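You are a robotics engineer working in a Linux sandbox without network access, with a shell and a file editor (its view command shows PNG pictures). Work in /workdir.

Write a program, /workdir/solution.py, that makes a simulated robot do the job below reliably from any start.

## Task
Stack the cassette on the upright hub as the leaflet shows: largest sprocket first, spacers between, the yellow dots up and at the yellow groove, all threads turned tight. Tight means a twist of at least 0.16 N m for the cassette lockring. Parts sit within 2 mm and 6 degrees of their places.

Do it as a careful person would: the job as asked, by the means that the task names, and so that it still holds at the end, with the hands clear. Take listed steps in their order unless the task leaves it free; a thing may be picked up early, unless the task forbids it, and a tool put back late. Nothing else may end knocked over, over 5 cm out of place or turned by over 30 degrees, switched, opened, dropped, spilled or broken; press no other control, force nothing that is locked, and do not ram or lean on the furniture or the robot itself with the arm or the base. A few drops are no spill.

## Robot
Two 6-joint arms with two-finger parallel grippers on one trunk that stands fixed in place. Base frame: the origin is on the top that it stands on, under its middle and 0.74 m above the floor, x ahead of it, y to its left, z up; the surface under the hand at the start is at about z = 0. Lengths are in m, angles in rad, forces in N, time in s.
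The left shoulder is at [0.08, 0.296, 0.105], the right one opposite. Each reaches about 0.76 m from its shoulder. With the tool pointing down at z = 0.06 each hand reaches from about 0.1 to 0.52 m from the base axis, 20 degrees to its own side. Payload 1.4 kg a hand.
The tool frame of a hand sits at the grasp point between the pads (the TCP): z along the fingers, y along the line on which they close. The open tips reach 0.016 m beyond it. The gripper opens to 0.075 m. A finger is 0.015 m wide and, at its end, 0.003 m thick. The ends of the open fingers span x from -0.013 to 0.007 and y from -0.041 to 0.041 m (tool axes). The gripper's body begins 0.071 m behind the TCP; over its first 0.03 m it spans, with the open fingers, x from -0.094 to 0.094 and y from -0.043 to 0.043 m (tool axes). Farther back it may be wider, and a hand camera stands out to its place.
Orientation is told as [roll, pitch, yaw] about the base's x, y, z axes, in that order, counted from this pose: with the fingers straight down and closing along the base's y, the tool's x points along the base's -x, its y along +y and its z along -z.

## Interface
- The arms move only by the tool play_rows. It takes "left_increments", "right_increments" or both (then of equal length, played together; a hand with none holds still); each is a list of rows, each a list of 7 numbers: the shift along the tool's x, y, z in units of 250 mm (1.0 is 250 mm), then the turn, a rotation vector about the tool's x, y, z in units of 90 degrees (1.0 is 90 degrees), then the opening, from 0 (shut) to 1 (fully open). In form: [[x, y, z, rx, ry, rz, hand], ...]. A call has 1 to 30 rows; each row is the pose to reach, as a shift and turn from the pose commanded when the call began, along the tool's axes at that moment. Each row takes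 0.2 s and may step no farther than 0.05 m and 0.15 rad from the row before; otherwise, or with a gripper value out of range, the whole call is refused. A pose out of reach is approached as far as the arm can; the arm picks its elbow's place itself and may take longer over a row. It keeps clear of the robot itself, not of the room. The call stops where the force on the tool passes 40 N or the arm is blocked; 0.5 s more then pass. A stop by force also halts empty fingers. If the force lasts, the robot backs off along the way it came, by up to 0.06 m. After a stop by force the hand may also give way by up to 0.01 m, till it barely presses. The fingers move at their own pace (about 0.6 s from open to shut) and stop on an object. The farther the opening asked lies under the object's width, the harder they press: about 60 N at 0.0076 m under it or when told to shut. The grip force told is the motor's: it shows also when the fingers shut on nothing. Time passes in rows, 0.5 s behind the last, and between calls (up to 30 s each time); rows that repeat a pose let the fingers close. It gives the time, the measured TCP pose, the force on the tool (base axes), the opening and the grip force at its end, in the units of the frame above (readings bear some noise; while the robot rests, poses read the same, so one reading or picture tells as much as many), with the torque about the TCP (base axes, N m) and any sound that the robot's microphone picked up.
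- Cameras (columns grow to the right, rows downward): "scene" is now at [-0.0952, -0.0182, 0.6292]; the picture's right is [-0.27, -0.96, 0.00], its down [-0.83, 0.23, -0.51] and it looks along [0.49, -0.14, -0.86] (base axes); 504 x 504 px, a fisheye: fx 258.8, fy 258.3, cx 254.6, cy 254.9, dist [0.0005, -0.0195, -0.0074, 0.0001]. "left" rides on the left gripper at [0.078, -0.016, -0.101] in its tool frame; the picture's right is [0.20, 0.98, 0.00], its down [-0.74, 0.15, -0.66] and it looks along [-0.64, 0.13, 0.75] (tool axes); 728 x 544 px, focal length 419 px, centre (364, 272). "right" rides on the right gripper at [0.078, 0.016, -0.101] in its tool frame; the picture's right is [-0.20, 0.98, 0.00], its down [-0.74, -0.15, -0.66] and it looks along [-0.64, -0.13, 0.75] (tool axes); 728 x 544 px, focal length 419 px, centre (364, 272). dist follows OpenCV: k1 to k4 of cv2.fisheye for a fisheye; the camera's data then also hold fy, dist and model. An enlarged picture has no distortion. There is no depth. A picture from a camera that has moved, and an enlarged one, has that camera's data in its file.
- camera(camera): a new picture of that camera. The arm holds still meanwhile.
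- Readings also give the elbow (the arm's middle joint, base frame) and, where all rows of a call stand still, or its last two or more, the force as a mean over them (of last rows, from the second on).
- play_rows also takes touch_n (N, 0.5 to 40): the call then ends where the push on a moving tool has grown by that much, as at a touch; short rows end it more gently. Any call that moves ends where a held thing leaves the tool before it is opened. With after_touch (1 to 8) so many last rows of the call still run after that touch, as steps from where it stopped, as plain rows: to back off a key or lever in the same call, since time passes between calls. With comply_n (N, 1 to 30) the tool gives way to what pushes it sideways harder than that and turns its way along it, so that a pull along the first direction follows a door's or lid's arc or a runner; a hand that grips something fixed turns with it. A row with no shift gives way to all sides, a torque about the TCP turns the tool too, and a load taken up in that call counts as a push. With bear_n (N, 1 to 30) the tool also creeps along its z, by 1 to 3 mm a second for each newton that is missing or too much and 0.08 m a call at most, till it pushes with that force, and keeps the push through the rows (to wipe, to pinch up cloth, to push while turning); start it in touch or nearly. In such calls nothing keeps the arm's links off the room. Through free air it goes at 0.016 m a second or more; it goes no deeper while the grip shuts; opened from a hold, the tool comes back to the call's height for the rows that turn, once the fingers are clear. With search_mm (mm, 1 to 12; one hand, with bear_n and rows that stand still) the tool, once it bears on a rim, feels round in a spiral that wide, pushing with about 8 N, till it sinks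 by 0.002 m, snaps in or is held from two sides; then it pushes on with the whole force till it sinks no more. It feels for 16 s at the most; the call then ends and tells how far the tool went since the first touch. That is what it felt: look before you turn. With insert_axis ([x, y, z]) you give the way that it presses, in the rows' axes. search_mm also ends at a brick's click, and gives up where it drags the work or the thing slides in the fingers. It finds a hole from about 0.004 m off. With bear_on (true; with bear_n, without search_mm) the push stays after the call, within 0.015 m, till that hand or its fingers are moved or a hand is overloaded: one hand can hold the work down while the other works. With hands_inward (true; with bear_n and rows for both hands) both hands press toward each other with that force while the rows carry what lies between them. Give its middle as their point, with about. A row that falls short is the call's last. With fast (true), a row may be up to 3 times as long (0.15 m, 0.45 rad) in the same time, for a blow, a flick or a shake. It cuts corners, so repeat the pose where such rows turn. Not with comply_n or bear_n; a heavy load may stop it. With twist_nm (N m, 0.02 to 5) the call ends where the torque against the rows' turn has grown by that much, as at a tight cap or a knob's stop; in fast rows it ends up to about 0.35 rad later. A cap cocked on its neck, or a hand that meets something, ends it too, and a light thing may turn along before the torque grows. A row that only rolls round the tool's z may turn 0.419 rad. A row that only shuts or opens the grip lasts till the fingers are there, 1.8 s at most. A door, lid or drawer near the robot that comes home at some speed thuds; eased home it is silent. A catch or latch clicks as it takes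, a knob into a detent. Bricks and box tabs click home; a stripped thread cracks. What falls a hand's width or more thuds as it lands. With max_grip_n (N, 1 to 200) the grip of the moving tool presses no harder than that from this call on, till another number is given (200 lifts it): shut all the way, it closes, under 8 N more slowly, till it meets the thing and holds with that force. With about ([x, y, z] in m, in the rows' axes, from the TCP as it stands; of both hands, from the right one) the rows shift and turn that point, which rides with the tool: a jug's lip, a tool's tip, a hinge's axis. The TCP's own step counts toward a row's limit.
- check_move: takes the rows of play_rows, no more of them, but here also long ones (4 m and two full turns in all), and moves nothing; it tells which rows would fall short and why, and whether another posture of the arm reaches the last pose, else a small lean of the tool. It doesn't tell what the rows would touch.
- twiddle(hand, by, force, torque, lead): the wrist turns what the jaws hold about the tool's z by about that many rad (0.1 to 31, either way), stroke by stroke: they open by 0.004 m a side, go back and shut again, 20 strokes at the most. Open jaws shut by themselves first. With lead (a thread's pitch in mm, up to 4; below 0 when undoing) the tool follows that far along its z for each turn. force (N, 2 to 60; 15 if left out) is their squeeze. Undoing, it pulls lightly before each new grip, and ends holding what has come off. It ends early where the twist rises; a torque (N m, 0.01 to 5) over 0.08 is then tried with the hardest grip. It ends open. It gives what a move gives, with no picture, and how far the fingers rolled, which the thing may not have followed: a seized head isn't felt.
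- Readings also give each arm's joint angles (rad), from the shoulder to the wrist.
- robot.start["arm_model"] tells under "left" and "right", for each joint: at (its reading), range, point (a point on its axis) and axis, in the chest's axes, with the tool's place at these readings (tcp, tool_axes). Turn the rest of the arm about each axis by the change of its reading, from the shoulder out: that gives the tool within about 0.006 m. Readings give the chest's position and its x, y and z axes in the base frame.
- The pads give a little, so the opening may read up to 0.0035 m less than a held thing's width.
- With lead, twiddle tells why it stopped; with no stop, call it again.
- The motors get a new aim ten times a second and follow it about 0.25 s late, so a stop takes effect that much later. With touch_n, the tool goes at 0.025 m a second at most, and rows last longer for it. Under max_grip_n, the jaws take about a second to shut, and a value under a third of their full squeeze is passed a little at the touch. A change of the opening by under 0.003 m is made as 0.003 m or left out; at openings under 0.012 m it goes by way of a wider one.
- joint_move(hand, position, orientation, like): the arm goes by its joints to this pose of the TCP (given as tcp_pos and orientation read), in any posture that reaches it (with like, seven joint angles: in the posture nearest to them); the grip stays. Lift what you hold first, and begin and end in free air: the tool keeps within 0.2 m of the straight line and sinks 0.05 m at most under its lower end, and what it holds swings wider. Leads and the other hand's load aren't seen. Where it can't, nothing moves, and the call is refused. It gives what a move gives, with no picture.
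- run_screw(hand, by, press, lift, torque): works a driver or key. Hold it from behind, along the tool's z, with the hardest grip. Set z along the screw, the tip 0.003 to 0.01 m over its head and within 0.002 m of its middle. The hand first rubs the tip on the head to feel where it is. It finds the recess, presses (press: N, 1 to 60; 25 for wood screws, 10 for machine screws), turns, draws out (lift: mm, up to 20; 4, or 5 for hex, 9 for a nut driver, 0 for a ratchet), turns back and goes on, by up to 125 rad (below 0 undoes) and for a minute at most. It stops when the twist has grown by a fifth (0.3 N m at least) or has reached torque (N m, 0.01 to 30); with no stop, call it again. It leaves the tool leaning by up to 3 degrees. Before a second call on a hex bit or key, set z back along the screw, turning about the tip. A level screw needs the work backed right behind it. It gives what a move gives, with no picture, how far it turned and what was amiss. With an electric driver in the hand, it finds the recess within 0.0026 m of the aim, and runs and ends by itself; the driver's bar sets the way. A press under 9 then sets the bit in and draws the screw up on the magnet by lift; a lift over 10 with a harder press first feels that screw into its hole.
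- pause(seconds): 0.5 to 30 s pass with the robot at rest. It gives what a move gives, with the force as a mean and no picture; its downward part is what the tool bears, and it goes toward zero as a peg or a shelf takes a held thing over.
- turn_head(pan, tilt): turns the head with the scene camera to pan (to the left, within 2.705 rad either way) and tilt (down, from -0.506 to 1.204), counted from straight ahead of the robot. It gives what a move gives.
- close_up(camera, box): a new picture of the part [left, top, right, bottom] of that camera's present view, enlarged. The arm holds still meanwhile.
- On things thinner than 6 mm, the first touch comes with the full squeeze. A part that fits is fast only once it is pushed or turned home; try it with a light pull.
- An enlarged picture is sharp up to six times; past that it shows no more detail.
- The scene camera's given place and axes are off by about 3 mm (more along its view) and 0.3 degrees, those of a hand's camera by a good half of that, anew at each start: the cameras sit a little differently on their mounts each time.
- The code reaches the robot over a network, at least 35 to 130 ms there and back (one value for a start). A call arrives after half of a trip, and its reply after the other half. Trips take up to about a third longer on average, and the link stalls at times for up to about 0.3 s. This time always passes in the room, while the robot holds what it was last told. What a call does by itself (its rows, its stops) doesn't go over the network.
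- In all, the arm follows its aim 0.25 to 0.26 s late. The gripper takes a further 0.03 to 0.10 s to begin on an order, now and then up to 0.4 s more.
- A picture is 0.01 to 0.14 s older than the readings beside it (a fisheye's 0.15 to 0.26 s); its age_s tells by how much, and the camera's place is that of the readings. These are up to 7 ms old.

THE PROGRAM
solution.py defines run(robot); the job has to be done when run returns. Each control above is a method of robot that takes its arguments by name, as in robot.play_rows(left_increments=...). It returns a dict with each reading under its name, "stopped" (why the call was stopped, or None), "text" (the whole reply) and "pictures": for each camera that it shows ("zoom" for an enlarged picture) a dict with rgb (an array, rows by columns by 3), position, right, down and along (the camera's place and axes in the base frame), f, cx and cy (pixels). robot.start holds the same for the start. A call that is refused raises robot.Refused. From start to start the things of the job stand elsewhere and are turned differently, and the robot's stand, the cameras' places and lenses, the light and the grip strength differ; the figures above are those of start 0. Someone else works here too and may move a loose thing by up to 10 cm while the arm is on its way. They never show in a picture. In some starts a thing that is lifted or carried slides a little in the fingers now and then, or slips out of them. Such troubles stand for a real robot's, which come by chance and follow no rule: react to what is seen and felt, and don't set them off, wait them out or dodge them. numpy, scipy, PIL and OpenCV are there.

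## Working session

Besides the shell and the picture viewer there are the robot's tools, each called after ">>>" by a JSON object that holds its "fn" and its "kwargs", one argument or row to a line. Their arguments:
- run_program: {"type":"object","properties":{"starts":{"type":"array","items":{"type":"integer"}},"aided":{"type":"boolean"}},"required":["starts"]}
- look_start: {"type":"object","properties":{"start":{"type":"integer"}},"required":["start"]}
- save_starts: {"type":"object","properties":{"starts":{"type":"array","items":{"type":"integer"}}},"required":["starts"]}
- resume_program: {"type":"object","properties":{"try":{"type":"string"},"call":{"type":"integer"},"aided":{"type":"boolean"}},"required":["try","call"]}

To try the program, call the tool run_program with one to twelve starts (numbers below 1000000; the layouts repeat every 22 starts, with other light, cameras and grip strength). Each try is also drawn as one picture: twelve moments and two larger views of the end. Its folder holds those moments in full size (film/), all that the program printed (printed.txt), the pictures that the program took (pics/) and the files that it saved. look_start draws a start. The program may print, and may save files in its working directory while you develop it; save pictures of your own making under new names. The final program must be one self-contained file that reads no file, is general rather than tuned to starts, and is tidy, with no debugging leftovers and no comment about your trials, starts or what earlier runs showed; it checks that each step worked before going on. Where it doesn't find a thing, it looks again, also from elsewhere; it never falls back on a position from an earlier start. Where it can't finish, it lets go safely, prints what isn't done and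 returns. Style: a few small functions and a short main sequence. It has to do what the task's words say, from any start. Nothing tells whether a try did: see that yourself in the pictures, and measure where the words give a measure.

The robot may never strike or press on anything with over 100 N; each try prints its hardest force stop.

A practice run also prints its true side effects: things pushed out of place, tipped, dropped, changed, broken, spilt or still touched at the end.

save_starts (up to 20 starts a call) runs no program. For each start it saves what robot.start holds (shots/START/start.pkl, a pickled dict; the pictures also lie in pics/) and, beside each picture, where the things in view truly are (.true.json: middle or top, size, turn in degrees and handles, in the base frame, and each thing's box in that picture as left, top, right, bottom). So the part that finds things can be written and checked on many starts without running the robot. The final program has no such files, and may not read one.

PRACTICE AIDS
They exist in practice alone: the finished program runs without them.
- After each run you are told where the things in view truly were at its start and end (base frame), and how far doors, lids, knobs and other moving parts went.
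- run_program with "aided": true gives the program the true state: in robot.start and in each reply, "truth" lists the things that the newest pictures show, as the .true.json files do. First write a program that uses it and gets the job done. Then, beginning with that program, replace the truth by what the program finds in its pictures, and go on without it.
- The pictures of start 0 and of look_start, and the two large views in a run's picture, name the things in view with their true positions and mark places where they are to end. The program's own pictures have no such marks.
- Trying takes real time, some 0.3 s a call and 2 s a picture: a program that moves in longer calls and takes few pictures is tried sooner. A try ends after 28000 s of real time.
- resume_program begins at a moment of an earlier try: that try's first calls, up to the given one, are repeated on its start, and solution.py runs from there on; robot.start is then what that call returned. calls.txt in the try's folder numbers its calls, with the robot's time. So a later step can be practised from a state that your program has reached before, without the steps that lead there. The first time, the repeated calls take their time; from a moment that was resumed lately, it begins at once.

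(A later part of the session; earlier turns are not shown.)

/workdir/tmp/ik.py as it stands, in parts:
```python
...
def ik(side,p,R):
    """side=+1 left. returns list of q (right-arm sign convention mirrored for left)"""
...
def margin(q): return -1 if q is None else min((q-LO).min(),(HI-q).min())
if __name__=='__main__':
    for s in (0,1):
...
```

```bash
cd /workdir
cat > lib0.py <<'E'
import numpy as np, pickle, time
from scipy.spatial.transform import Rotation as Rot
np.set_printoptions(precision=4,suppress=True,linewidth=200)
R0=np.diag([-1.,1,-1])
def rz(a): return Rot.from_rotvec([0,0,a]).as_matrix()
def ry(a): return Rot.from_rotvec([0,a,0]).as_matrix()
def rx(a): return Rot.from_rotvec([a,0,0]).as_matrix()
def pose(p,R):
    T=np.eye(4);T[:3,:3]=R;T[:3,3]=p;return T
def rpy(R): return Rot.from_matrix(R@R0).as_euler('xyz')
def read(r,h): return pose(r[h+'_tcp_pos'],Rot.from_euler('xyz',r[h+'_orientation']).as_matrix()@R0)
def diff(A,B): return np.r_[(B[:3,3]-A[:3,3])*1000,np.degrees(Rot.from_matrix(B[:3,:3]@A[:3,:3].T).as_rotvec())]
class Arm:
    def __init__(s,robot,h):
        s.robot=robot;s.h=h;s.r=robot.start;s.cmd=read(s.r,h);s.open=1.
    @property
    def T(s): return read(s.r,s.h)
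    def jm(s,T):
        s.r=s.robot.joint_move(hand=s.h,position=T[:3,3].tolist(),orientation=rpy(T[:3,:3]).tolist());s.cmd=T.copy();return s.r
    def go(s,T,step=0.03,turn=0.12,hold=0,opening=None,**kw):
        if opening is not None: s.open=opening
        D=np.linalg.inv(s.cmd)@T;v=Rot.from_matrix(D[:3,:3]).as_rotvec()
        n=max(1,int(np.ceil(max(np.linalg.norm(D[:3,3])/step,np.linalg.norm(v)/turn))))
        rows=[[*(D[:3,3]*k/n/0.25),*(v*k/n/(np.pi/2)),s.open] for k in list(range(1,n+1))+[n]*hold]
        s.r=s.robot.play_rows(**{s.h+'_increments':[[float(x) for x in r] for r in rows]},**kw);s.cmd=T.copy();return s.r
E
cat > solution.py <<'E'
import sys; sys.path.insert(0,'/workdir')
from lib0 import *
def run(robot):
    A=Arm(robot,'right')
    T=pose([0.33,-0.2,0.2],ry(-0.35)@R0)
    r=A.jm(T);print(r['text']);print(r.keys());print(diff(T,A.T))
    print(robot.check_move(right_increments=[[0,0,-1,0,0,0,1],[0,0,3,0,0,0,1]]))
    T=pose([0.31,0.058,0.20],rz(0.96)@ry(-0.6)@R0)
    t=time.time();r=A.go(T);print(time.time()-t);print(r['text']);print(r['pictures'].keys());print(diff(T,A.T))
    r=robot.pause(seconds=1);print(diff(T,read(r,'right')))
    robot.camera(camera='right')
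    robot.close_up(camera='right',box=[220,60,520,290])
    for ax in range(3):
      for d in [0.001]*6+[-0.001]*8+[0.001]*2:
        T=T.copy();T[ax,3]+=d;A.go(T);print(ax,T[:3,3],diff(T,A.T),A.r['right_wrist_force'],A.r['time'])
E
```

```text
(no output)
```

>>> {"fn": "run_program", "kwargs": {
  "starts": [0]
}}

```text
start 0: the program ran to its end; ended at 46 s after 54 calls; force stops 0; side effects: none; picture: runs/005_start0/film.png
truly, at the start (base frame, m): thirty six tooth sprocket middle [0.486, 0.287, 0.086], turned 95.0 degrees; thirty two tooth sprocket middle [0.448, 0.283, 0.078], turned 95.0 degrees; sprocket spacer middle [0.42, -0.158, 0.027], turned -95.0 degrees; twenty eight tooth sprocket middle [0.41, 0.28, 0.07], turned 95.0 degrees; sprocket spacer middle [0.414, -0.229, 0.027], turned -95.0 degrees; twenty four tooth sprocket middle [0.372, 0.277, 0.062], turned 95.0 degrees; sprocket spacer middle [0.408, -0.301, 0.027], turned -95.0 degrees; twenty one tooth sprocket middle [0.333, 0.274, 0.056], turned 95.0 degrees; sprocket spacer middle [0.402, -0.373, 0.027], turned -95.0 degrees; eighteen tooth sprocket middle [0.295, 0.27, 0.05], turned 95.0 degrees; sixteen tooth sprocket middle [0.257, 0.267, 0.046], turned 95.0 degrees; fourteen tooth sprocket middle [0.273, -0.086, 0.025], turned -95.0 degrees; sprocket spacer middle [0.341, -0.26, 0.027], turned -95.0 degrees; twelve tooth sprocket middle [0.266, -0.175, 0.025], turned -95.0 degrees; sprocket spacer middle [0.335, -0.331, 0.027], turned -95.0 degrees; eleven tooth sprocket middle [0.259, -0.26, 0.026], turned -95.0 degrees
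truly, at the end (base frame, m): thirty six tooth sprocket middle [0.486, 0.287, 0.086], turned 95.0 degrees; thirty two tooth sprocket middle [0.448, 0.283, 0.078], turned 95.0 degrees; twenty eight tooth sprocket middle [0.41, 0.28, 0.07], turned 95.0 degrees; twenty four tooth sprocket middle [0.372, 0.277, 0.062], turned 95.0 degrees; twenty one tooth sprocket middle [0.333, 0.274, 0.056], turned 95.0 degrees; eighteen tooth sprocket middle [0.295, 0.27, 0.05], turned 95.0 degrees; sixteen tooth sprocket middle [0.257, 0.267, 0.046], turned 95.0 degrees; fourteen tooth sprocket middle [0.273, -0.086, 0.025], turned -95.0 degrees; twelve tooth sprocket middle [0.266, -0.175, 0.025], turned -95.0 degrees; eleven tooth sprocket middle [0.259, -0.26, 0.026], turned -95.0 degrees; cassette lockring middle [0.252, -0.345, 0.025], turned -95.0 degrees; sprocket board middle [0.371, 0.277, 0.014], turned -85.0 degrees; amber reflector middle [0.35, 0.473, 0.039], turned -90.0 degrees; dust cap middle [0.285, 0.495, 0.022], turned -90.0 degrees; small pedal bearing middle [0.225, 0.469, 0.023], turned -90.0 degrees; red pedal body middle [0.425, 0.525, 0.06], turned -90.0 degrees
     0.181  -0.2413  0.1642] [-0.1, -1.6, -1.2] 23.9
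1 [0.31  0.063 0.2  ] [ 0.3     0.4     0.5     0.2751 -0.3068  0.1641] [0.4, 0.1, 0.0] 24.7
1 [0.31  0.062 0.2  ] [ 0.4     1.      0.2     0.181  -0.2413  0.1642] [0.0, 0.7, 1.3] 25.6
1 [0.31  0.061 0.2  ] [ 0.5     1.5     0.      0.2278 -0.2743  0.0496] [0.1, 1.4, -0.5] 26.4
1 [0.31 0.06 0.2 ] [ 0.6     1.6    -0.8     0.0398 -0.1431  0.0498] [0.4, 1.1, 0.6] 27.2
1 [0.31  0.059 0.2  ] [-0.5     1.2    -1.1     0.0398 -0.1431  0.0498] [1.4, 1.0, 0.8] 28.0
1 [0.31  0.058 0.2  ] [-0.1     1.3    -1.2    -0.0073 -0.1103 -0.0648] [1.0, 1.8, 0.7] 28.9
1 [0.31  0.057 0.2  ] [ 0.1     1.4    -1.4    -0.1482 -0.0118 -0.0646] [0.8, 0.9, 0.2] 29.7
1 [0.31  0.056 0.2  ] [ 0.5     0.8    -1.6    -0.1012 -0.0445 -0.1792] [0.9, 1.8, 1.8] 30.5
1 [0.31  0.057 0.2  ] [ 0.2     0.1    -1.8    -0.1951  0.021  -0.0646] [-0.7, -0.3, -1.5] 31.4
1 [0.31  0.058 0.2  ] [ 0.5    -0.3    -0.5    -0.0271 -0.0387 -0.0324] [-2.2, -3.7, -2.2] 32.2
2 [0.31  0.058 0.201] [ 0.2    -0.3    -1.3    -0.0271 -0.0387 -0.0324] [-0.1, -1.2, -0.8] 33.0
2 [0.31  0.058 0.202] [ 0.2    -0.3    -0.6     0.0397 -0.1431 -0.0648] [0.5, -1.1, 0.6] 33.8
2 [0.31  0.058 0.203] [ 0.     -0.2    -0.7     0.0397 -0.1431 -0.0648] [-0.9, -0.2, -0.9] 34.7
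2 [0.31  0.058 0.204] [ 0.     -0.6    -0.4     0.0397 -0.1431 -0.0648] [-0.7, -1.1, 0.0] 35.5
2 [0.31  0.058 0.205] [ 0.2    -0.9     0.3     0.1336 -0.2088 -0.0649] [-0.3, -0.7, 0.1] 36.3
2 [0.31  0.058 0.206] [ 0.     -0.5     0.4     0.1336 -0.2088 -0.0649] [-1.3, -0.7, -0.3] 37.2
2 [0.31  0.058 0.205] [-0.1    -0.3     0.9     0.0397 -0.1431 -0.0648] [-0.7, -0.8, -0.3] 38.0
2 [0.31  0.058 0.204] [ 0.2    -0.1     1.9     0.0866 -0.176  -0.0648] [-0.3, -1.1, 0.4] 38.8
2 [0.31  0.058 0.203] [-0.2    -0.5    -0.6    -0.1012 -0.0446 -0.0647] [0.1, 0.8, 0.6] 39.7
2 [0.31  0.058 0.202] [-0.2    -0.7    -0.2    -0.1012 -0.0446 -0.0647] [0.9, -0.1, 1.2] 40.5
2 [0.31  0.058 0.201] [ 0.     -0.4    -1.     -0.1951  0.021  -0.0646] [0.6, 0.6, 0.5] 41.3
2 [0.31  0.058 0.2  ] [ 0.1    -0.5    -1.8    -0.289   0.0867 -0.0645] [1.1, 1.4, 0.5] 42.2
2 [0.31  0.058 0.199] [ 0.3    -0.2    -1.5    -0.289   0.0867 -0.0645] [2.6, 1.3, 0.9] 43.0
2 [0.31  0.058 0.198] [ 0.1    -0.2    -1.3    -0.289   0.0867 -0.0645] [1.0, 0.8, 0.7] 43.8
2 [0.31  0.058 0.199] [ 0.     -0.3    -2.2    -0.289   0.0867 -0.0645] [-0.1, -1.0, -1.2] 44.7
2 [0.31  0.058 0.2  ] [ 0.     -0.3    -3.1    -0.289   0.0867 -0.0645] [0.1, -0.1, -1.1] 45.5
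```

```bash
cd /workdir; head -90 runs/005_start0/printed.txt | cut -c1-400; ls runs/005_start0/pics | head -20;  python3 -c "
import cv2,glob,numpy as np
f=sorted(glob.glob('runs/005_start0/pics/*.png'))[3:];print(f)
ims=[cv2.imread(x) for x in f[:2]]
cv2.imwrite('tmp/a.png',np.hstack(ims))"
```

```text
time: 1.1
left_tcp_pos: [0.3877, 0.2206, 0.1285]
left_orientation: [0.002, 0.024, 0.0]
left_wrist_force: [1.3, -0.3, 0.7]
left_ft_torque: [-0.01, 0.04, -0.01]
left_gripper_width: 0.0751
left_gripper_force: 0.0
left_joint angles: [0.209, 0.449, 0.0, 1.262, 1.454, 1.567, 0.209]
left_elbow: [0.192, 0.272, 0.3429]
right_tcp_pos: [0.3307, -0.1994, 0.2019]
right_orientation: [0.003, -0.358, -0.002]
right_wrist_force: [1.5, -0.8, 0.1]
right_ft_torque: [-0.01, 0.03, 0.06]
right_gripper_width: 0.0751
right_gripper_force: 0.1
right_joint angles: [0.375, -0.049, 0.0, 1.56, 1.293, 1.696, 0.354]
right_elbow: [0.0669, -0.2972, 0.3688]
chest position: [0.0001, 0.0, 0.105]
chest axes: [[1.0, 0.0, 0.0], [0.0, 1.0, 0.0], [0.0, 0.0, 1.0]]
head pan, tilt: [-0.274, 1.037]
dict_keys(['stopped', 'text', 'time', 'left_tcp_pos', 'left_orientation', 'left_wrist_force', 'left_ft_torque', 'left_gripper_width', 'left_gripper_force', 'left_joint angles', 'left_elbow', 'right_tcp_pos', 'right_orientation', 'right_wrist_force', 'right_ft_torque', 'right_gripper_width', 'right_gripper_force', 'right_joint angles', 'right_elbow', 'chest position', 'chest axes', 'head pan, tilt'
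[ 0.7     0.6     1.9     0.1608 -0.4585 -0.055 ]
{'stopped': None, 'text': 'right hand would fall short: row 1, 2 (row 1: joint 4 at its end (1 is at the shoulder); short by 0.192 m and 0.0 rad; no clear posture reaches the last pose from here)', 'right hand would fall short': 'row 1, 2 (row 1: joint 4 at its end (1 is at the shoulder); short by 0.192 m and 0.0 rad; no clear posture reaches the last pose from here)', 'pictures': {}}
1.7744879722595215
time: 3.7
left_tcp_pos: [0.3878, 0.221, 0.1285]
left_orientation: [0.002, 0.024, 0.002]
left_wrist_force: [0.2, 0.2, 0.0]
left_ft_torque: [0.0, -0.02, -0.01]
left_gripper_width: 0.0751
left_gripper_force: 0.0
left_joint angles: [0.208, 0.45, 0.0, 1.262, 1.454, 1.567, 0.209]
left_elbow: [0.192, 0.272, 0.3429]
right_tcp_pos: [0.3086, 0.0559, 0.2003]
right_orientation: [-0.005, -0.602, 0.958]
right_wrist_force: [-1.8, -3.6, -3.4]
right_ft_torque: [0.0, 0.0, 0.01]
right_gripper_width: 0.0751
right_gripper_force: 0.1
right_joint angles: [0.963, 0.269, 0.0, 1.286, 0.983, 1.578, 0.003]
right_elbow: [0.111, -0.2259, 0.36]
right joints allow a turn about the tool's z of: [2.094, -2.094]
chest position: [0.0001, 0.0, 0.105]
chest axes: [[1.0, 0.0, 0.0], [0.0, 1.0, 0.0], [0.0, 0.0, 1.0]]
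head pan, tilt: [-0.274, 1.037]
dict_keys([])
[-1.4    -2.1     0.3    -0.0419 -0.2592 -0.2766]
[-1.1    -1.9     0.5     0.1062 -0.2476 -0.2119]
0 [0.311 0.058 0.2  ] [-1.1    -1.3    -0.4    -0.0148 -0.2206 -0.2442] [-0.5, -0.8, -1.2] 6.5
0 [0.312 0.058 0.2  ] [-1.1    -0.8    -0.3    -0.0419 -0.2592 -0.2766] [-0.6, -0.9, -0.2] 7.3
0 [0.313 0.058 0.2  ] [-1.     -0.6     0.2     0.1065 -0.2475 -0.0973] [-2.8, -3.8, -2.7] 8.1
0 [0.314 0.058 0.2  ] [-1.1    -0.1     1.3     0.1933 -0.4232 -0.1626] [0.1, 0.2, 0.1] 8.9
0 [0.315 0.058 0.2  ] [-1.     -0.9     1.5     0.1933 -0.4232 -0.1626] [-0.9, -0.3, -1.5] 9.8
0 [0.316 0.058 0.2  ] [-0.4    -0.3     1.6     0.1933 -0.4232 -0.1626] [0.0, 1.5, 0.5] 10.6
0 [0.315 0.058 0.2  ] [ 0.1     0.      1.6     0.1933 -0.4232 -0.1626] [-1.2, -1.1, -0.7] 11.4
0 [0.314 0.058 0.2  ] [ 0.9     0.3     1.4     0.1937 -0.4231 -0.048 ] [-1.1, -0.9, -0.7] 12.3
0 [0.313 0.058 0.2  ] [ 1.1     0.5     0.9     0.1467 -0.3903 -0.0479] [0.0, 0.2, 0.6] 13.1
0 [0.312 0.058 0.2  ] [ 1.5     0.     -0.9    -0.0412 -0.2593  0.0099] [0.4, -0.1, 0.6] 13.9
0 [0.311 0.058 0.2  ] [ 1.1    -0.2    -1.1    -0.1353 -0.1939  0.0101] [-1.1, -2.5, -2.0] 14.8
0 [0.31  0.058 0.2  ] [ 1.5     0.1    -1.2    -0.1353 -0.1939  0.0101] [0.7, 0.9, 0.5] 15.6
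0 [0.309 0.058 0.2  ] [ 1.3    -0.5    -1.5    -0.1553 -0.1224  0.0426] [0.4, 0.6, 1.1] 16.4
0 [0.308 0.058 0.2  ] [ 0.9     0.3    -1.3    -0.1553 -0.1224  0.0426] [0.6, 0.9, 1.5] 17.2
0 [0.309 0.058 0.2  ] [-0.1     0.3    -1.3    -0.1553 -0.1224  0.0426] [0.7, 0.5, 0.9] 18.1
0 [0.31  0.058 0.2  ] [-0.3    -0.1    -1.7    -0.1012 -0.0447 -0.0074] [0.4, -1.4, -0.7] 18.9
1 [0.31  0.059 0.2  ] [-0.1    -0.4    -0.5    -0.0342 -0.1491  0.0748] [-0.2, -1.3, -0.4] 19.8
1 [0.31 0.06 0.2 ] [-0.2    -1.2    -0.5     0.0129 -0.1818  0.132 ] [-0.5, -0.2, -0.2] 20.6
1 [0.31  0.061 0.2  ] [-0.3    -1.4    -0.4     0.1339 -0.2086  0.107 ] [-0.8, -0.9, -1.0] 21.4
1 [0.31  0.062 0.2  ] [ 0.5    -1.1     0.3     0.181  -0.2413  0.1642] [0.6, -0.3, -0.3] 22.2
1 [0.31  0.063 0.2  ] [ 0.4    -0.4     0.2     0.181  -0.2413  0.1642] [-0.4, -1.4, -1.0] 23.1
1 [0.31  0.064 0.2  ] [ 0.     -0.8     0.4     0.181  -0.2413  0.1642] [-0.1, -1.6, -1.2] 23.9
1 [0.31  0.063 0.2  ] [ 0.3     0.4     0.5     0.2751 -0.3068  0.1641] [0.4, 0.1, 0.0] 24.7
1 [0.31  0.062 0.2  ] [ 0.4     1.      0.2     0.181  -0.2413  0.1642] [0.0, 0.7, 1.3] 25.6
1 [0.31  0.061 0.2  ] [ 0.5     1.5     0.      0.2278 -0.2743  0.0496] [0.1, 1.4, -0.5] 26.4
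1 [0.31 0.06 0.2 ] [ 0.6     1.6    -0.8     0.0398 -0.1431  0.0498] [0.4, 1.1, 0.6] 27.2
1 [0.31  0.059 0.2  ] [-0.5     1.2    -1.1     0.0398 -0.1431  0.0498] [1.4, 1.0, 0.8] 28.0
1 [0.31  0.058 0.2  ] [-0.1     1.3    -1.2    -0.0073 -0.1103 -0.0648] [1.0, 1.8, 0.7] 28.9
1 [0.31  0.057 0.2  ] [ 0.1     1.4    -1.4    -0.1482 -0.0118 -0.0646] [0.8, 0.9, 0.2] 29.7
1 [0.31  0.056 0.2  ] [ 0.5     0.8    -1.6    -0.1012 -0.0445 -0.1792] [0.9, 1.8, 1.8] 30.5
1 [0.31  0.057 0.2  ] [ 0.2     0.1    -1.8    -0.1951  0.021  -0.0646] [-0.7, -0.3, -1.5] 31.4
1 [0.31  0.058 0.2  ] [ 0.5    -0.3    -0.5    -0.0271 -0.0387 -0.0324] [-2.2, -3.7, -2.2] 32.2
2 [0.31  0.058 0.201] [ 0.2    -0.3    -1.3    -0.0271 -0.0387 -0.0324] [-0.1, -1.2, -0.8] 33.0
2 [0.31  0.058 0.202] [ 0.2    -0.3    -0.6     0.0397 -0.1431 -0.0648] [0.5, -1.1, 0.6] 33.8
2 [0.31  0.058 0.203] [ 0.     -0.2    -0.7     0.0397 -0.1431 -0.0648] [-0.9, -0.2, -0.9] 34.7
2 [0.31  0.058 0.204] [ 0.     -0.6    -0.4     0.0397 -0.1431 -0.0648] [-0.7, -1.1, 0.0] 35.5
2 [0.31  0.058 0.205] [ 0.2    -0.9     0.3     0.1336 -0.2088 -0.0649] [-0.3, -0.7, 0.1] 36.3
2 [0.31  0.058 0.206] [ 0.     -0.5     0.4     0.1336 -0.2088 -0.0649] [-1.3, -0.7, -0.3] 37.2
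2 [0.31  0.058 0.205] [-0.1    -0.3     0.9     0.0397 -0.1431 -0.0648] [-0.7, -0.8, -0.3] 38.0
2 [0.31  0.058 0.204] [ 0.2    -0.1     1.9     0.0866 -0.176  -0.0648] [-0.3, -1.1, 0.4] 38.8
2 [0.31  0.058 0.203] [-0.2    -0.5    -0.6    -0.1012 -0.0446 -0.0647] [0.1, 0.8, 0.6] 39.7
2 [0.31  0.058 0.202] [-0.2    -0.7    -0.2    -0.1012 -0.0446 -0.0647] [0.9, -0.1, 1.2] 40.5
000_left.json
000_left.png
000_right.json
000_right.png
000_scene.json
000_scene.png
006_right.json
006_right.png
007_zoom.json
007_zoom.png
['runs/005_start0/pics/006_right.png', 'runs/005_start0/pics/007_zoom.png']
```

View /workdir/tmp/a.png

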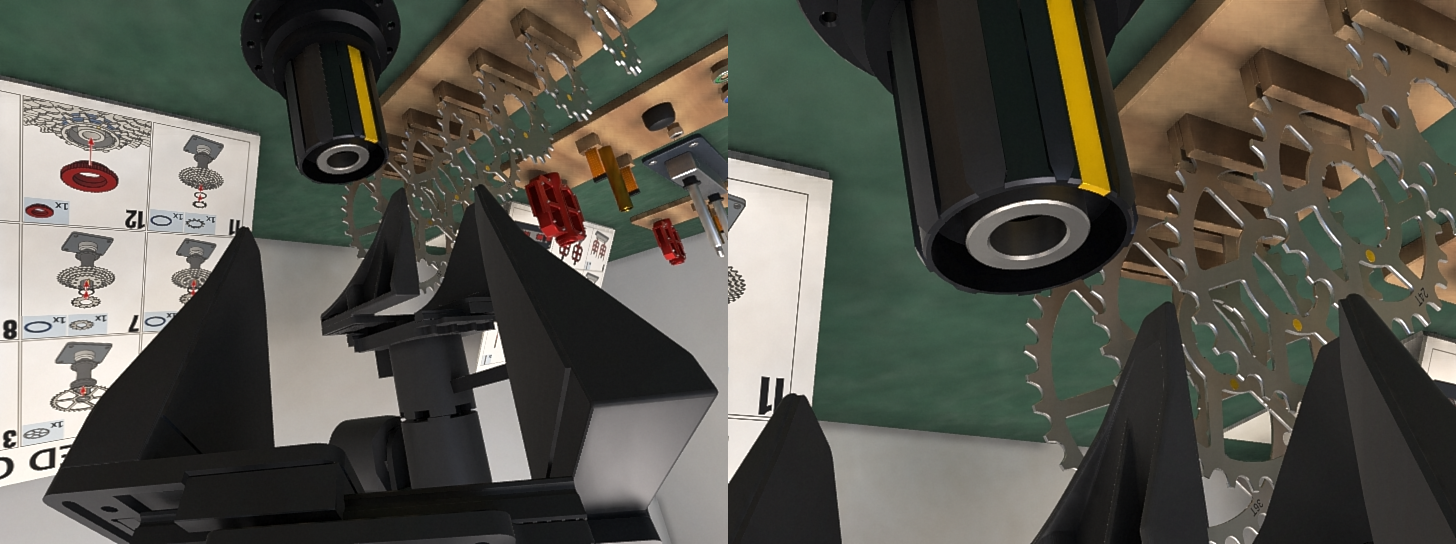

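```bash
cd /workdir
cat > solution.py <<'E'
import sys; sys.path.insert(0,'/workdir')
from lib0 import *
CAM={'right':([0.078,0.016,-0.101]),'left':[0.078,-0.016,-0.101]}
def zoom(robot,cam,pic,P,size):
    d=np.array(P)-pic['position'];z=d@pic['along']
    if cam=='scene':
        import cv2
        K=np.array([[pic['f'],0,pic['cx']],[0,pic['fy'],pic['cy']],[0,0,1]])
        u,v=cv2.fisheye.distortPoints(np.array([[[d@pic['right']/z,d@pic['down']/z]]]),K,pic['dist'])[0,0]
    else: u=pic['cx']+pic['f']*d@pic['right']/z;v=pic['cy']+pic['f']*d@pic['down']/z
    h=pic['f']*size/z/2;w=h*pic['rgb'].shape[1]/pic['rgb'].shape[0]
    try: return robot.close_up(camera=cam,box=[float(x) for x in (u-w,v-h,u+w,v+h)])
    except Exception as e: print('zoom',e)
def run(robot):
    A=Arm(robot,'right');B=Arm(robot,'left')
    A.jm(pose([0.33,-0.2,0.2],ry(-0.35)@R0))
    B.jm(pose([0.25,0.3,0.22],ry(-0.5)@R0))
    # board views
    for p,R,tg in (([0.30,-0.10,0.09],ry(0.15)@R0,[[0.273,-0.086,0.026]]),([0.27,-0.22,0.08],ry(0.2)@R0,[[0.266,-0.175,0.026],[0.259,-0.26,0.026],[0.341,-0.26,0.027]]),([0.25,-0.345,0.07],ry(0.2)@R0,[[0.252,-0.345,0.026]]),([0.25,-0.3,0.06],ry(-0.6)@R0,[[0.252,-0.345,0.026],[0.335,-0.331,0.027],[0.259,-0.26,0.026]])):
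        A.go(pose(p,R),hold=2);pic=robot.camera(camera='right')['pictures']['right']
        for t in tg: zoom(robot,'right',pic,t,0.075)
    A.go(pose([0.3,-0.2,0.14],R0))
    # hub views
    hub=np.array([0.306,0.059,0.15])
    for p,R in (([0.25,-0.03,0.15],rz(0.9)@ry(-0.1)@R0),([0.30,0.05,0.26],rz(0.96)@ry(-0.6)@R0),([0.25,-0.02,0.16],rz(0.96)@ry(-0.9)@R0)):
        A.go(pose(p,R),hold=2);print(diff(A.cmd,A.T));pic=robot.camera(camera='right')['pictures']['right']
        zoom(robot,'right',pic,hub,0.07)
    A.go(pose([0.3,-0.2,0.14],R0))
    # rack front
    B.go(pose([0.20,0.265,0.06],ry(-0.3)@R0),hold=2);pic=robot.camera(camera='left')['pictures']['left']
    zoom(robot,'left',pic,[0.257,0.267,0.046],0.09)
    B.go(pose([0.25,0.3,0.22],ry(-0.5)@R0))
    # fingers
    B.go(pose([0.17,0.06,0.25],rz(-1.2)@ry(-1.57)@R0),opening=0.1,hold=4)
    A.go(pose([0.20,-0.05,0.2],rz(0.9)@ry(-0.8)@R0))
    pic=robot.camera(camera='right')['pictures']['right']
    pic=robot.camera(camera='scene')['pictures']['scene']
    zoom(robot,'scene',pic,B.T[:3,3]-0.04*B.T[:3,2],0.25)
    B.go(B.cmd@pose([0,0,0],rz(1.57)))
    zoom(robot,'scene',pic,B.T[:3,3]-0.04*B.T[:3,2],0.25)
E
```

```text
(no output)
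```

>>> {"fn": "run_program", "kwargs": {
  "starts": [0]
}}

```text
start 0: the program ran to its end; ended at 39 s after 40 calls; force stops 0; side effects: none; picture: runs/006_start0/film.png
truly, at the start (base frame, m): thirty six tooth sprocket middle [0.486, 0.287, 0.086], turned 95.0 degrees; thirty two tooth sprocket middle [0.448, 0.283, 0.078], turned 95.0 degrees; sprocket spacer middle [0.42, -0.158, 0.027], turned -95.0 degrees; twenty eight tooth sprocket middle [0.41, 0.28, 0.07], turned 95.0 degrees; sprocket spacer middle [0.414, -0.229, 0.027], turned -95.0 degrees; twenty four tooth sprocket middle [0.372, 0.277, 0.062], turned 95.0 degrees; sprocket spacer middle [0.408, -0.301, 0.027], turned -95.0 degrees; twenty one tooth sprocket middle [0.333, 0.274, 0.056], turned 95.0 degrees; sprocket spacer middle [0.402, -0.373, 0.027], turned -95.0 degrees; eighteen tooth sprocket middle [0.295, 0.27, 0.05], turned 95.0 degrees; sixteen tooth sprocket middle [0.257, 0.267, 0.046], turned 95.0 degrees; fourteen tooth sprocket middle [0.273, -0.086, 0.025], turned -95.0 degrees; sprocket spacer middle [0.341, -0.26, 0.027], turned -95.0 degrees; twelve tooth sprocket middle [0.266, -0.175, 0.025], turned -95.0 degrees; sprocket spacer middle [0.335, -0.331, 0.027], turned -95.0 degrees; eleven tooth sprocket middle [0.259, -0.26, 0.026], turned -95.0 degrees
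truly, at the end (base frame, m): thirty six tooth sprocket middle [0.486, 0.287, 0.086], turned 95.0 degrees; sprocket spacer middle [0.425, -0.086, 0.027], turned -95.0 degrees; thirty two tooth sprocket middle [0.448, 0.283, 0.078], turned 95.0 degrees; sprocket spacer middle [0.42, -0.158, 0.027], turned -95.0 degrees; twenty eight tooth sprocket middle [0.41, 0.28, 0.07], turned 95.0 degrees; twenty four tooth sprocket middle [0.372, 0.277, 0.062], turned 95.0 degrees; twenty one tooth sprocket middle [0.333, 0.274, 0.056], turned 95.0 degrees; eighteen tooth sprocket middle [0.295, 0.27, 0.05], turned 95.0 degrees; sprocket spacer middle [0.353, -0.116, 0.027], turned -95.0 degrees; sixteen tooth sprocket middle [0.257, 0.267, 0.046], turned 95.0 degrees; fourteen tooth sprocket middle [0.273, -0.086, 0.025], turned -95.0 degrees; twelve tooth sprocket middle [0.266, -0.175, 0.025], turned -95.0 degrees; cassette lockring middle [0.252, -0.345, 0.025], turned -95.0 degrees; spacer board middle [0.334, -0.223, 0.015], turned -95.0 degrees; sprocket board middle [0.371, 0.277, 0.014], turned -85.0 degrees; cassette leaflet middle [0.617, -0.059, 0.133], turned -86.0 degrees
[ 19.     -21.6     -6.8      0.0202  13.4029  -0.0019]
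[ 42.1    -22.7    -21.8     -0.1077  13.5578   0.0597]
zoom -62.496396747144004 is not a number from 0 to 544
[ 21.9    -21.2     -6.8     -0.0877  13.5294  -0.1705]
```

```bash
cd /workdir; cat > sheet.py <<'E'
import cv2,glob,sys,numpy as np,os
def sheet(files,out='tmp/a.png',cols=3,w=600):
    ims=[]
    for f in files:
        im=cv2.imread(f) if isinstance(f,str) else f
        h=int(w*544/728);s=min(w/im.shape[1],h/im.shape[0])
        im2=cv2.resize(im,None,fx=s,fy=s,interpolation=cv2.INTER_AREA)
        c=np.zeros((h,w,3),np.uint8);c[:min(h,im2.shape[0]),:min(w,im2.shape[1])]=im2[:h,:w]
        if isinstance(f,str): cv2.putText(c,os.path.basename(f)[:-4],(5,18),0,0.6,(0,255,255),2)
        ims.append(c)
    while len(ims)%cols: ims.append(np.zeros_like(ims[0]))
    cv2.imwrite(out,np.vstack([np.hstack(ims[i:i+cols]) for i in range(0,len(ims),cols)]))
if __name__=='__main__':
    run=sorted(glob.glob(f'runs/{sys.argv[1]}*'))[-1];cols=int(sys.argv[2]);w=int(sys.argv[3])
    fs=[]
    for a in sys.argv[4:]: fs+=sorted(glob.glob(f'{run}/pics/{int(a):03d}_*.png')) if a.isdigit() else sorted(glob.glob(f'{run}/{a}'))
    sheet(fs,cols=cols,w=w)
E
ls runs/006*/pics/*.png | xargs -n1 basename | tr '\n' ' '; cat runs/006*/printed.txt
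```

```text
000_left.png 000_right.png 000_scene.png 004_right.png 005_zoom.png 008_right.png 009_zoom.png 010_zoom.png 011_zoom.png 013_right.png 014_zoom.png 017_right.png 018_zoom.png 019_zoom.png 020_zoom.png 024_right.png 025_zoom.png 027_right.png 029_right.png 030_zoom.png 034_left.png 035_zoom.png 040_right.png 041_scene.png 042_zoom.png 044_zoom.png [ 19.     -21.6     -6.8      0.0202  13.4029  -0.0019]
[ 42.1    -22.7    -21.8     -0.1077  13.5578   0.0597]
zoom -62.496396747144004 is not a number from 0 to 544
[ 21.9    -21.2     -6.8     -0.0877  13.5294  -0.1705]
```

```bash
cd /workdir; python3 sheet.py 006 3 620 4 5 8 9 10 11 14 18 19 20 25 30
```

```text
(no output)
```

View /workdir/tmp/a.png

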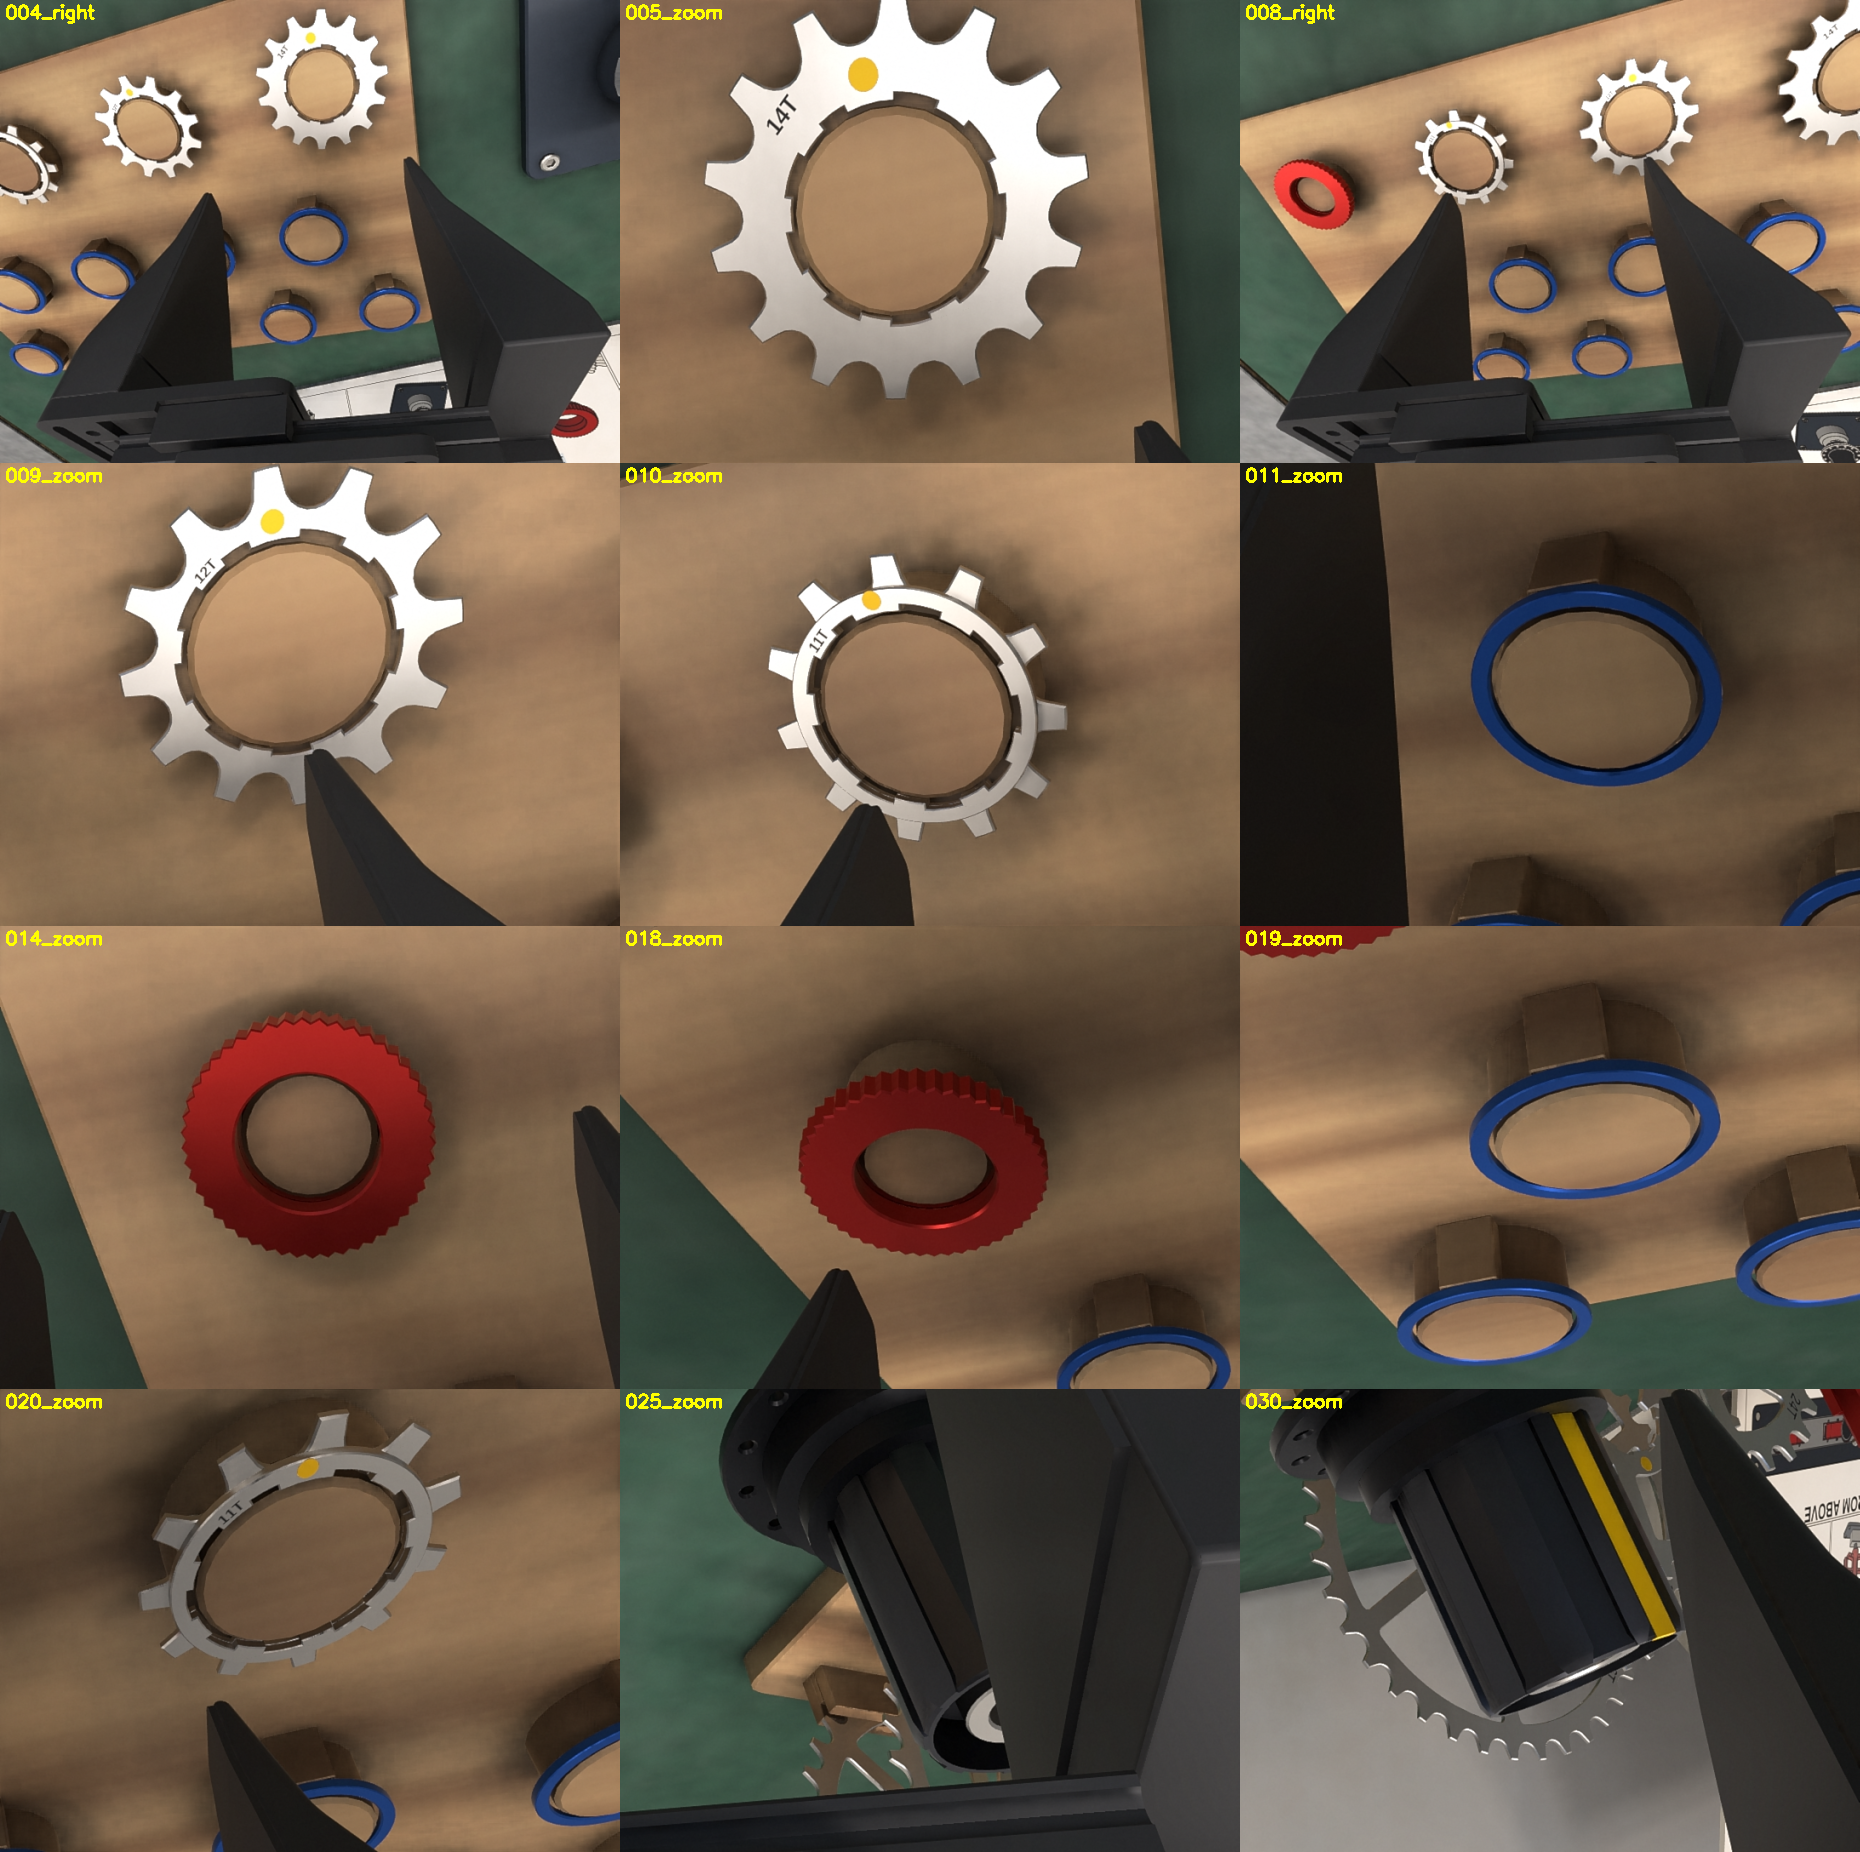

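```bash
cd /workdir; python3 sheet.py 006 3 620 34 35 40 42 44 27
```

```text
(no output)
```

View /workdir/tmp/a.png

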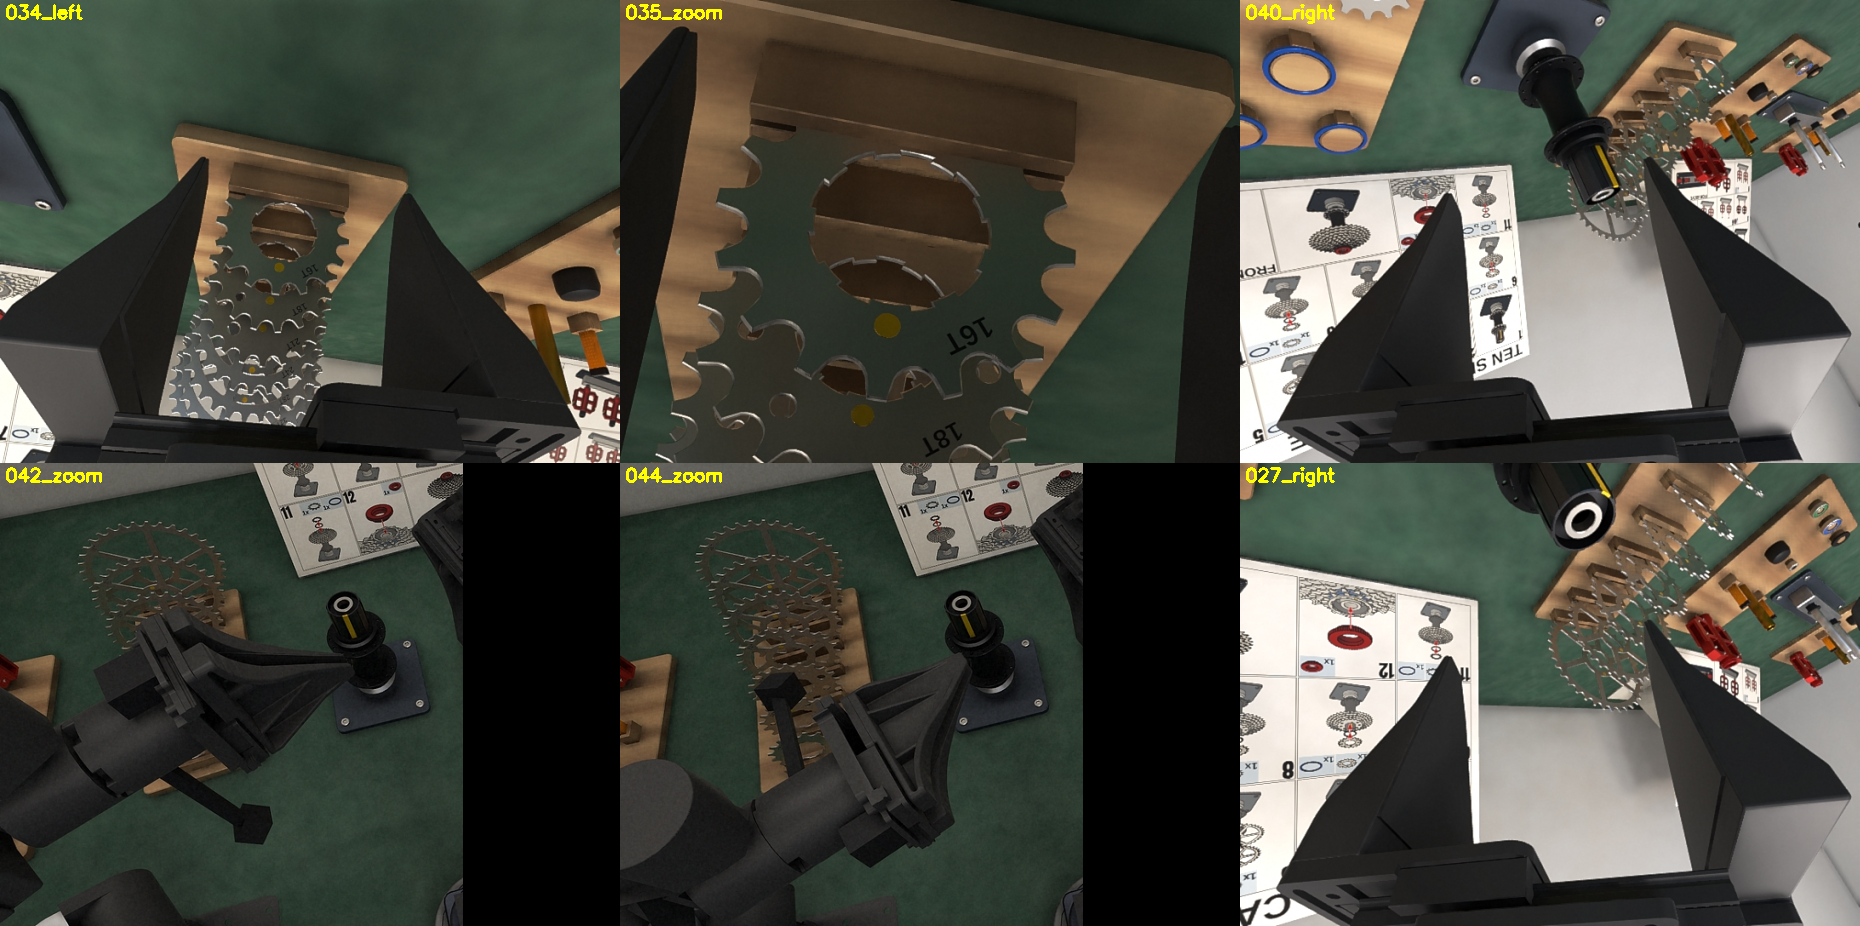

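```bash
cd /workdir
cat > solution.py <<'E'
import sys; sys.path.insert(0,'/workdir')
from lib0 import *
import cv2
def zoom(robot,cam,pic,P,size):
    d=np.array(P)-pic['position'];z=d@pic['along']
    K=np.array([[pic['f'],0,pic['cx']],[0,pic['fy'],pic['cy']],[0,0,1]])
    u,v=cv2.fisheye.distortPoints(np.array([[[d@pic['right']/z,d@pic['down']/z]]]),K,pic['dist'])[0,0]
    h=pic['f']*size/z/2;w=h
    return robot.close_up(camera=cam,box=[float(x) for x in (u-w,v-h,u+w,v+h)])
def run(robot):
    B=Arm(robot,'left')
    robot.turn_head(pan=0.0,tilt=0.1)
    B.jm(pose([0.25,0.3,0.22],ry(-0.5)@R0))
    pic=robot.camera(camera='scene')['pictures']['scene'];print(pic['position'])
    for roll in (0,-np.pi/2):
      for op in (0.1,):
        B.jm(pose([0.35,0.0,0.62],rz(-np.pi/2)@ry(-np.pi/2)@R0@rz(roll)))
        B.go(B.cmd,opening=op,hold=4);print(B.T,B.r['left_gripper_width'])
        zoom(robot,'scene',pic,B.T[:3,3]-0.03*B.T[:3,2],0.14)
        zoom(robot,'scene',pic,B.T[:3,3]-0.12*B.T[:3,2],0.36)
    for op in (0,0.3,0.55,0.8,1):
        B.go(B.cmd,opening=op,hold=4);print(op,B.r['left_gripper_width'],B.r['left_gripper_force'])
        robot.camera(camera='left')
E
```

```text
(no output)
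```

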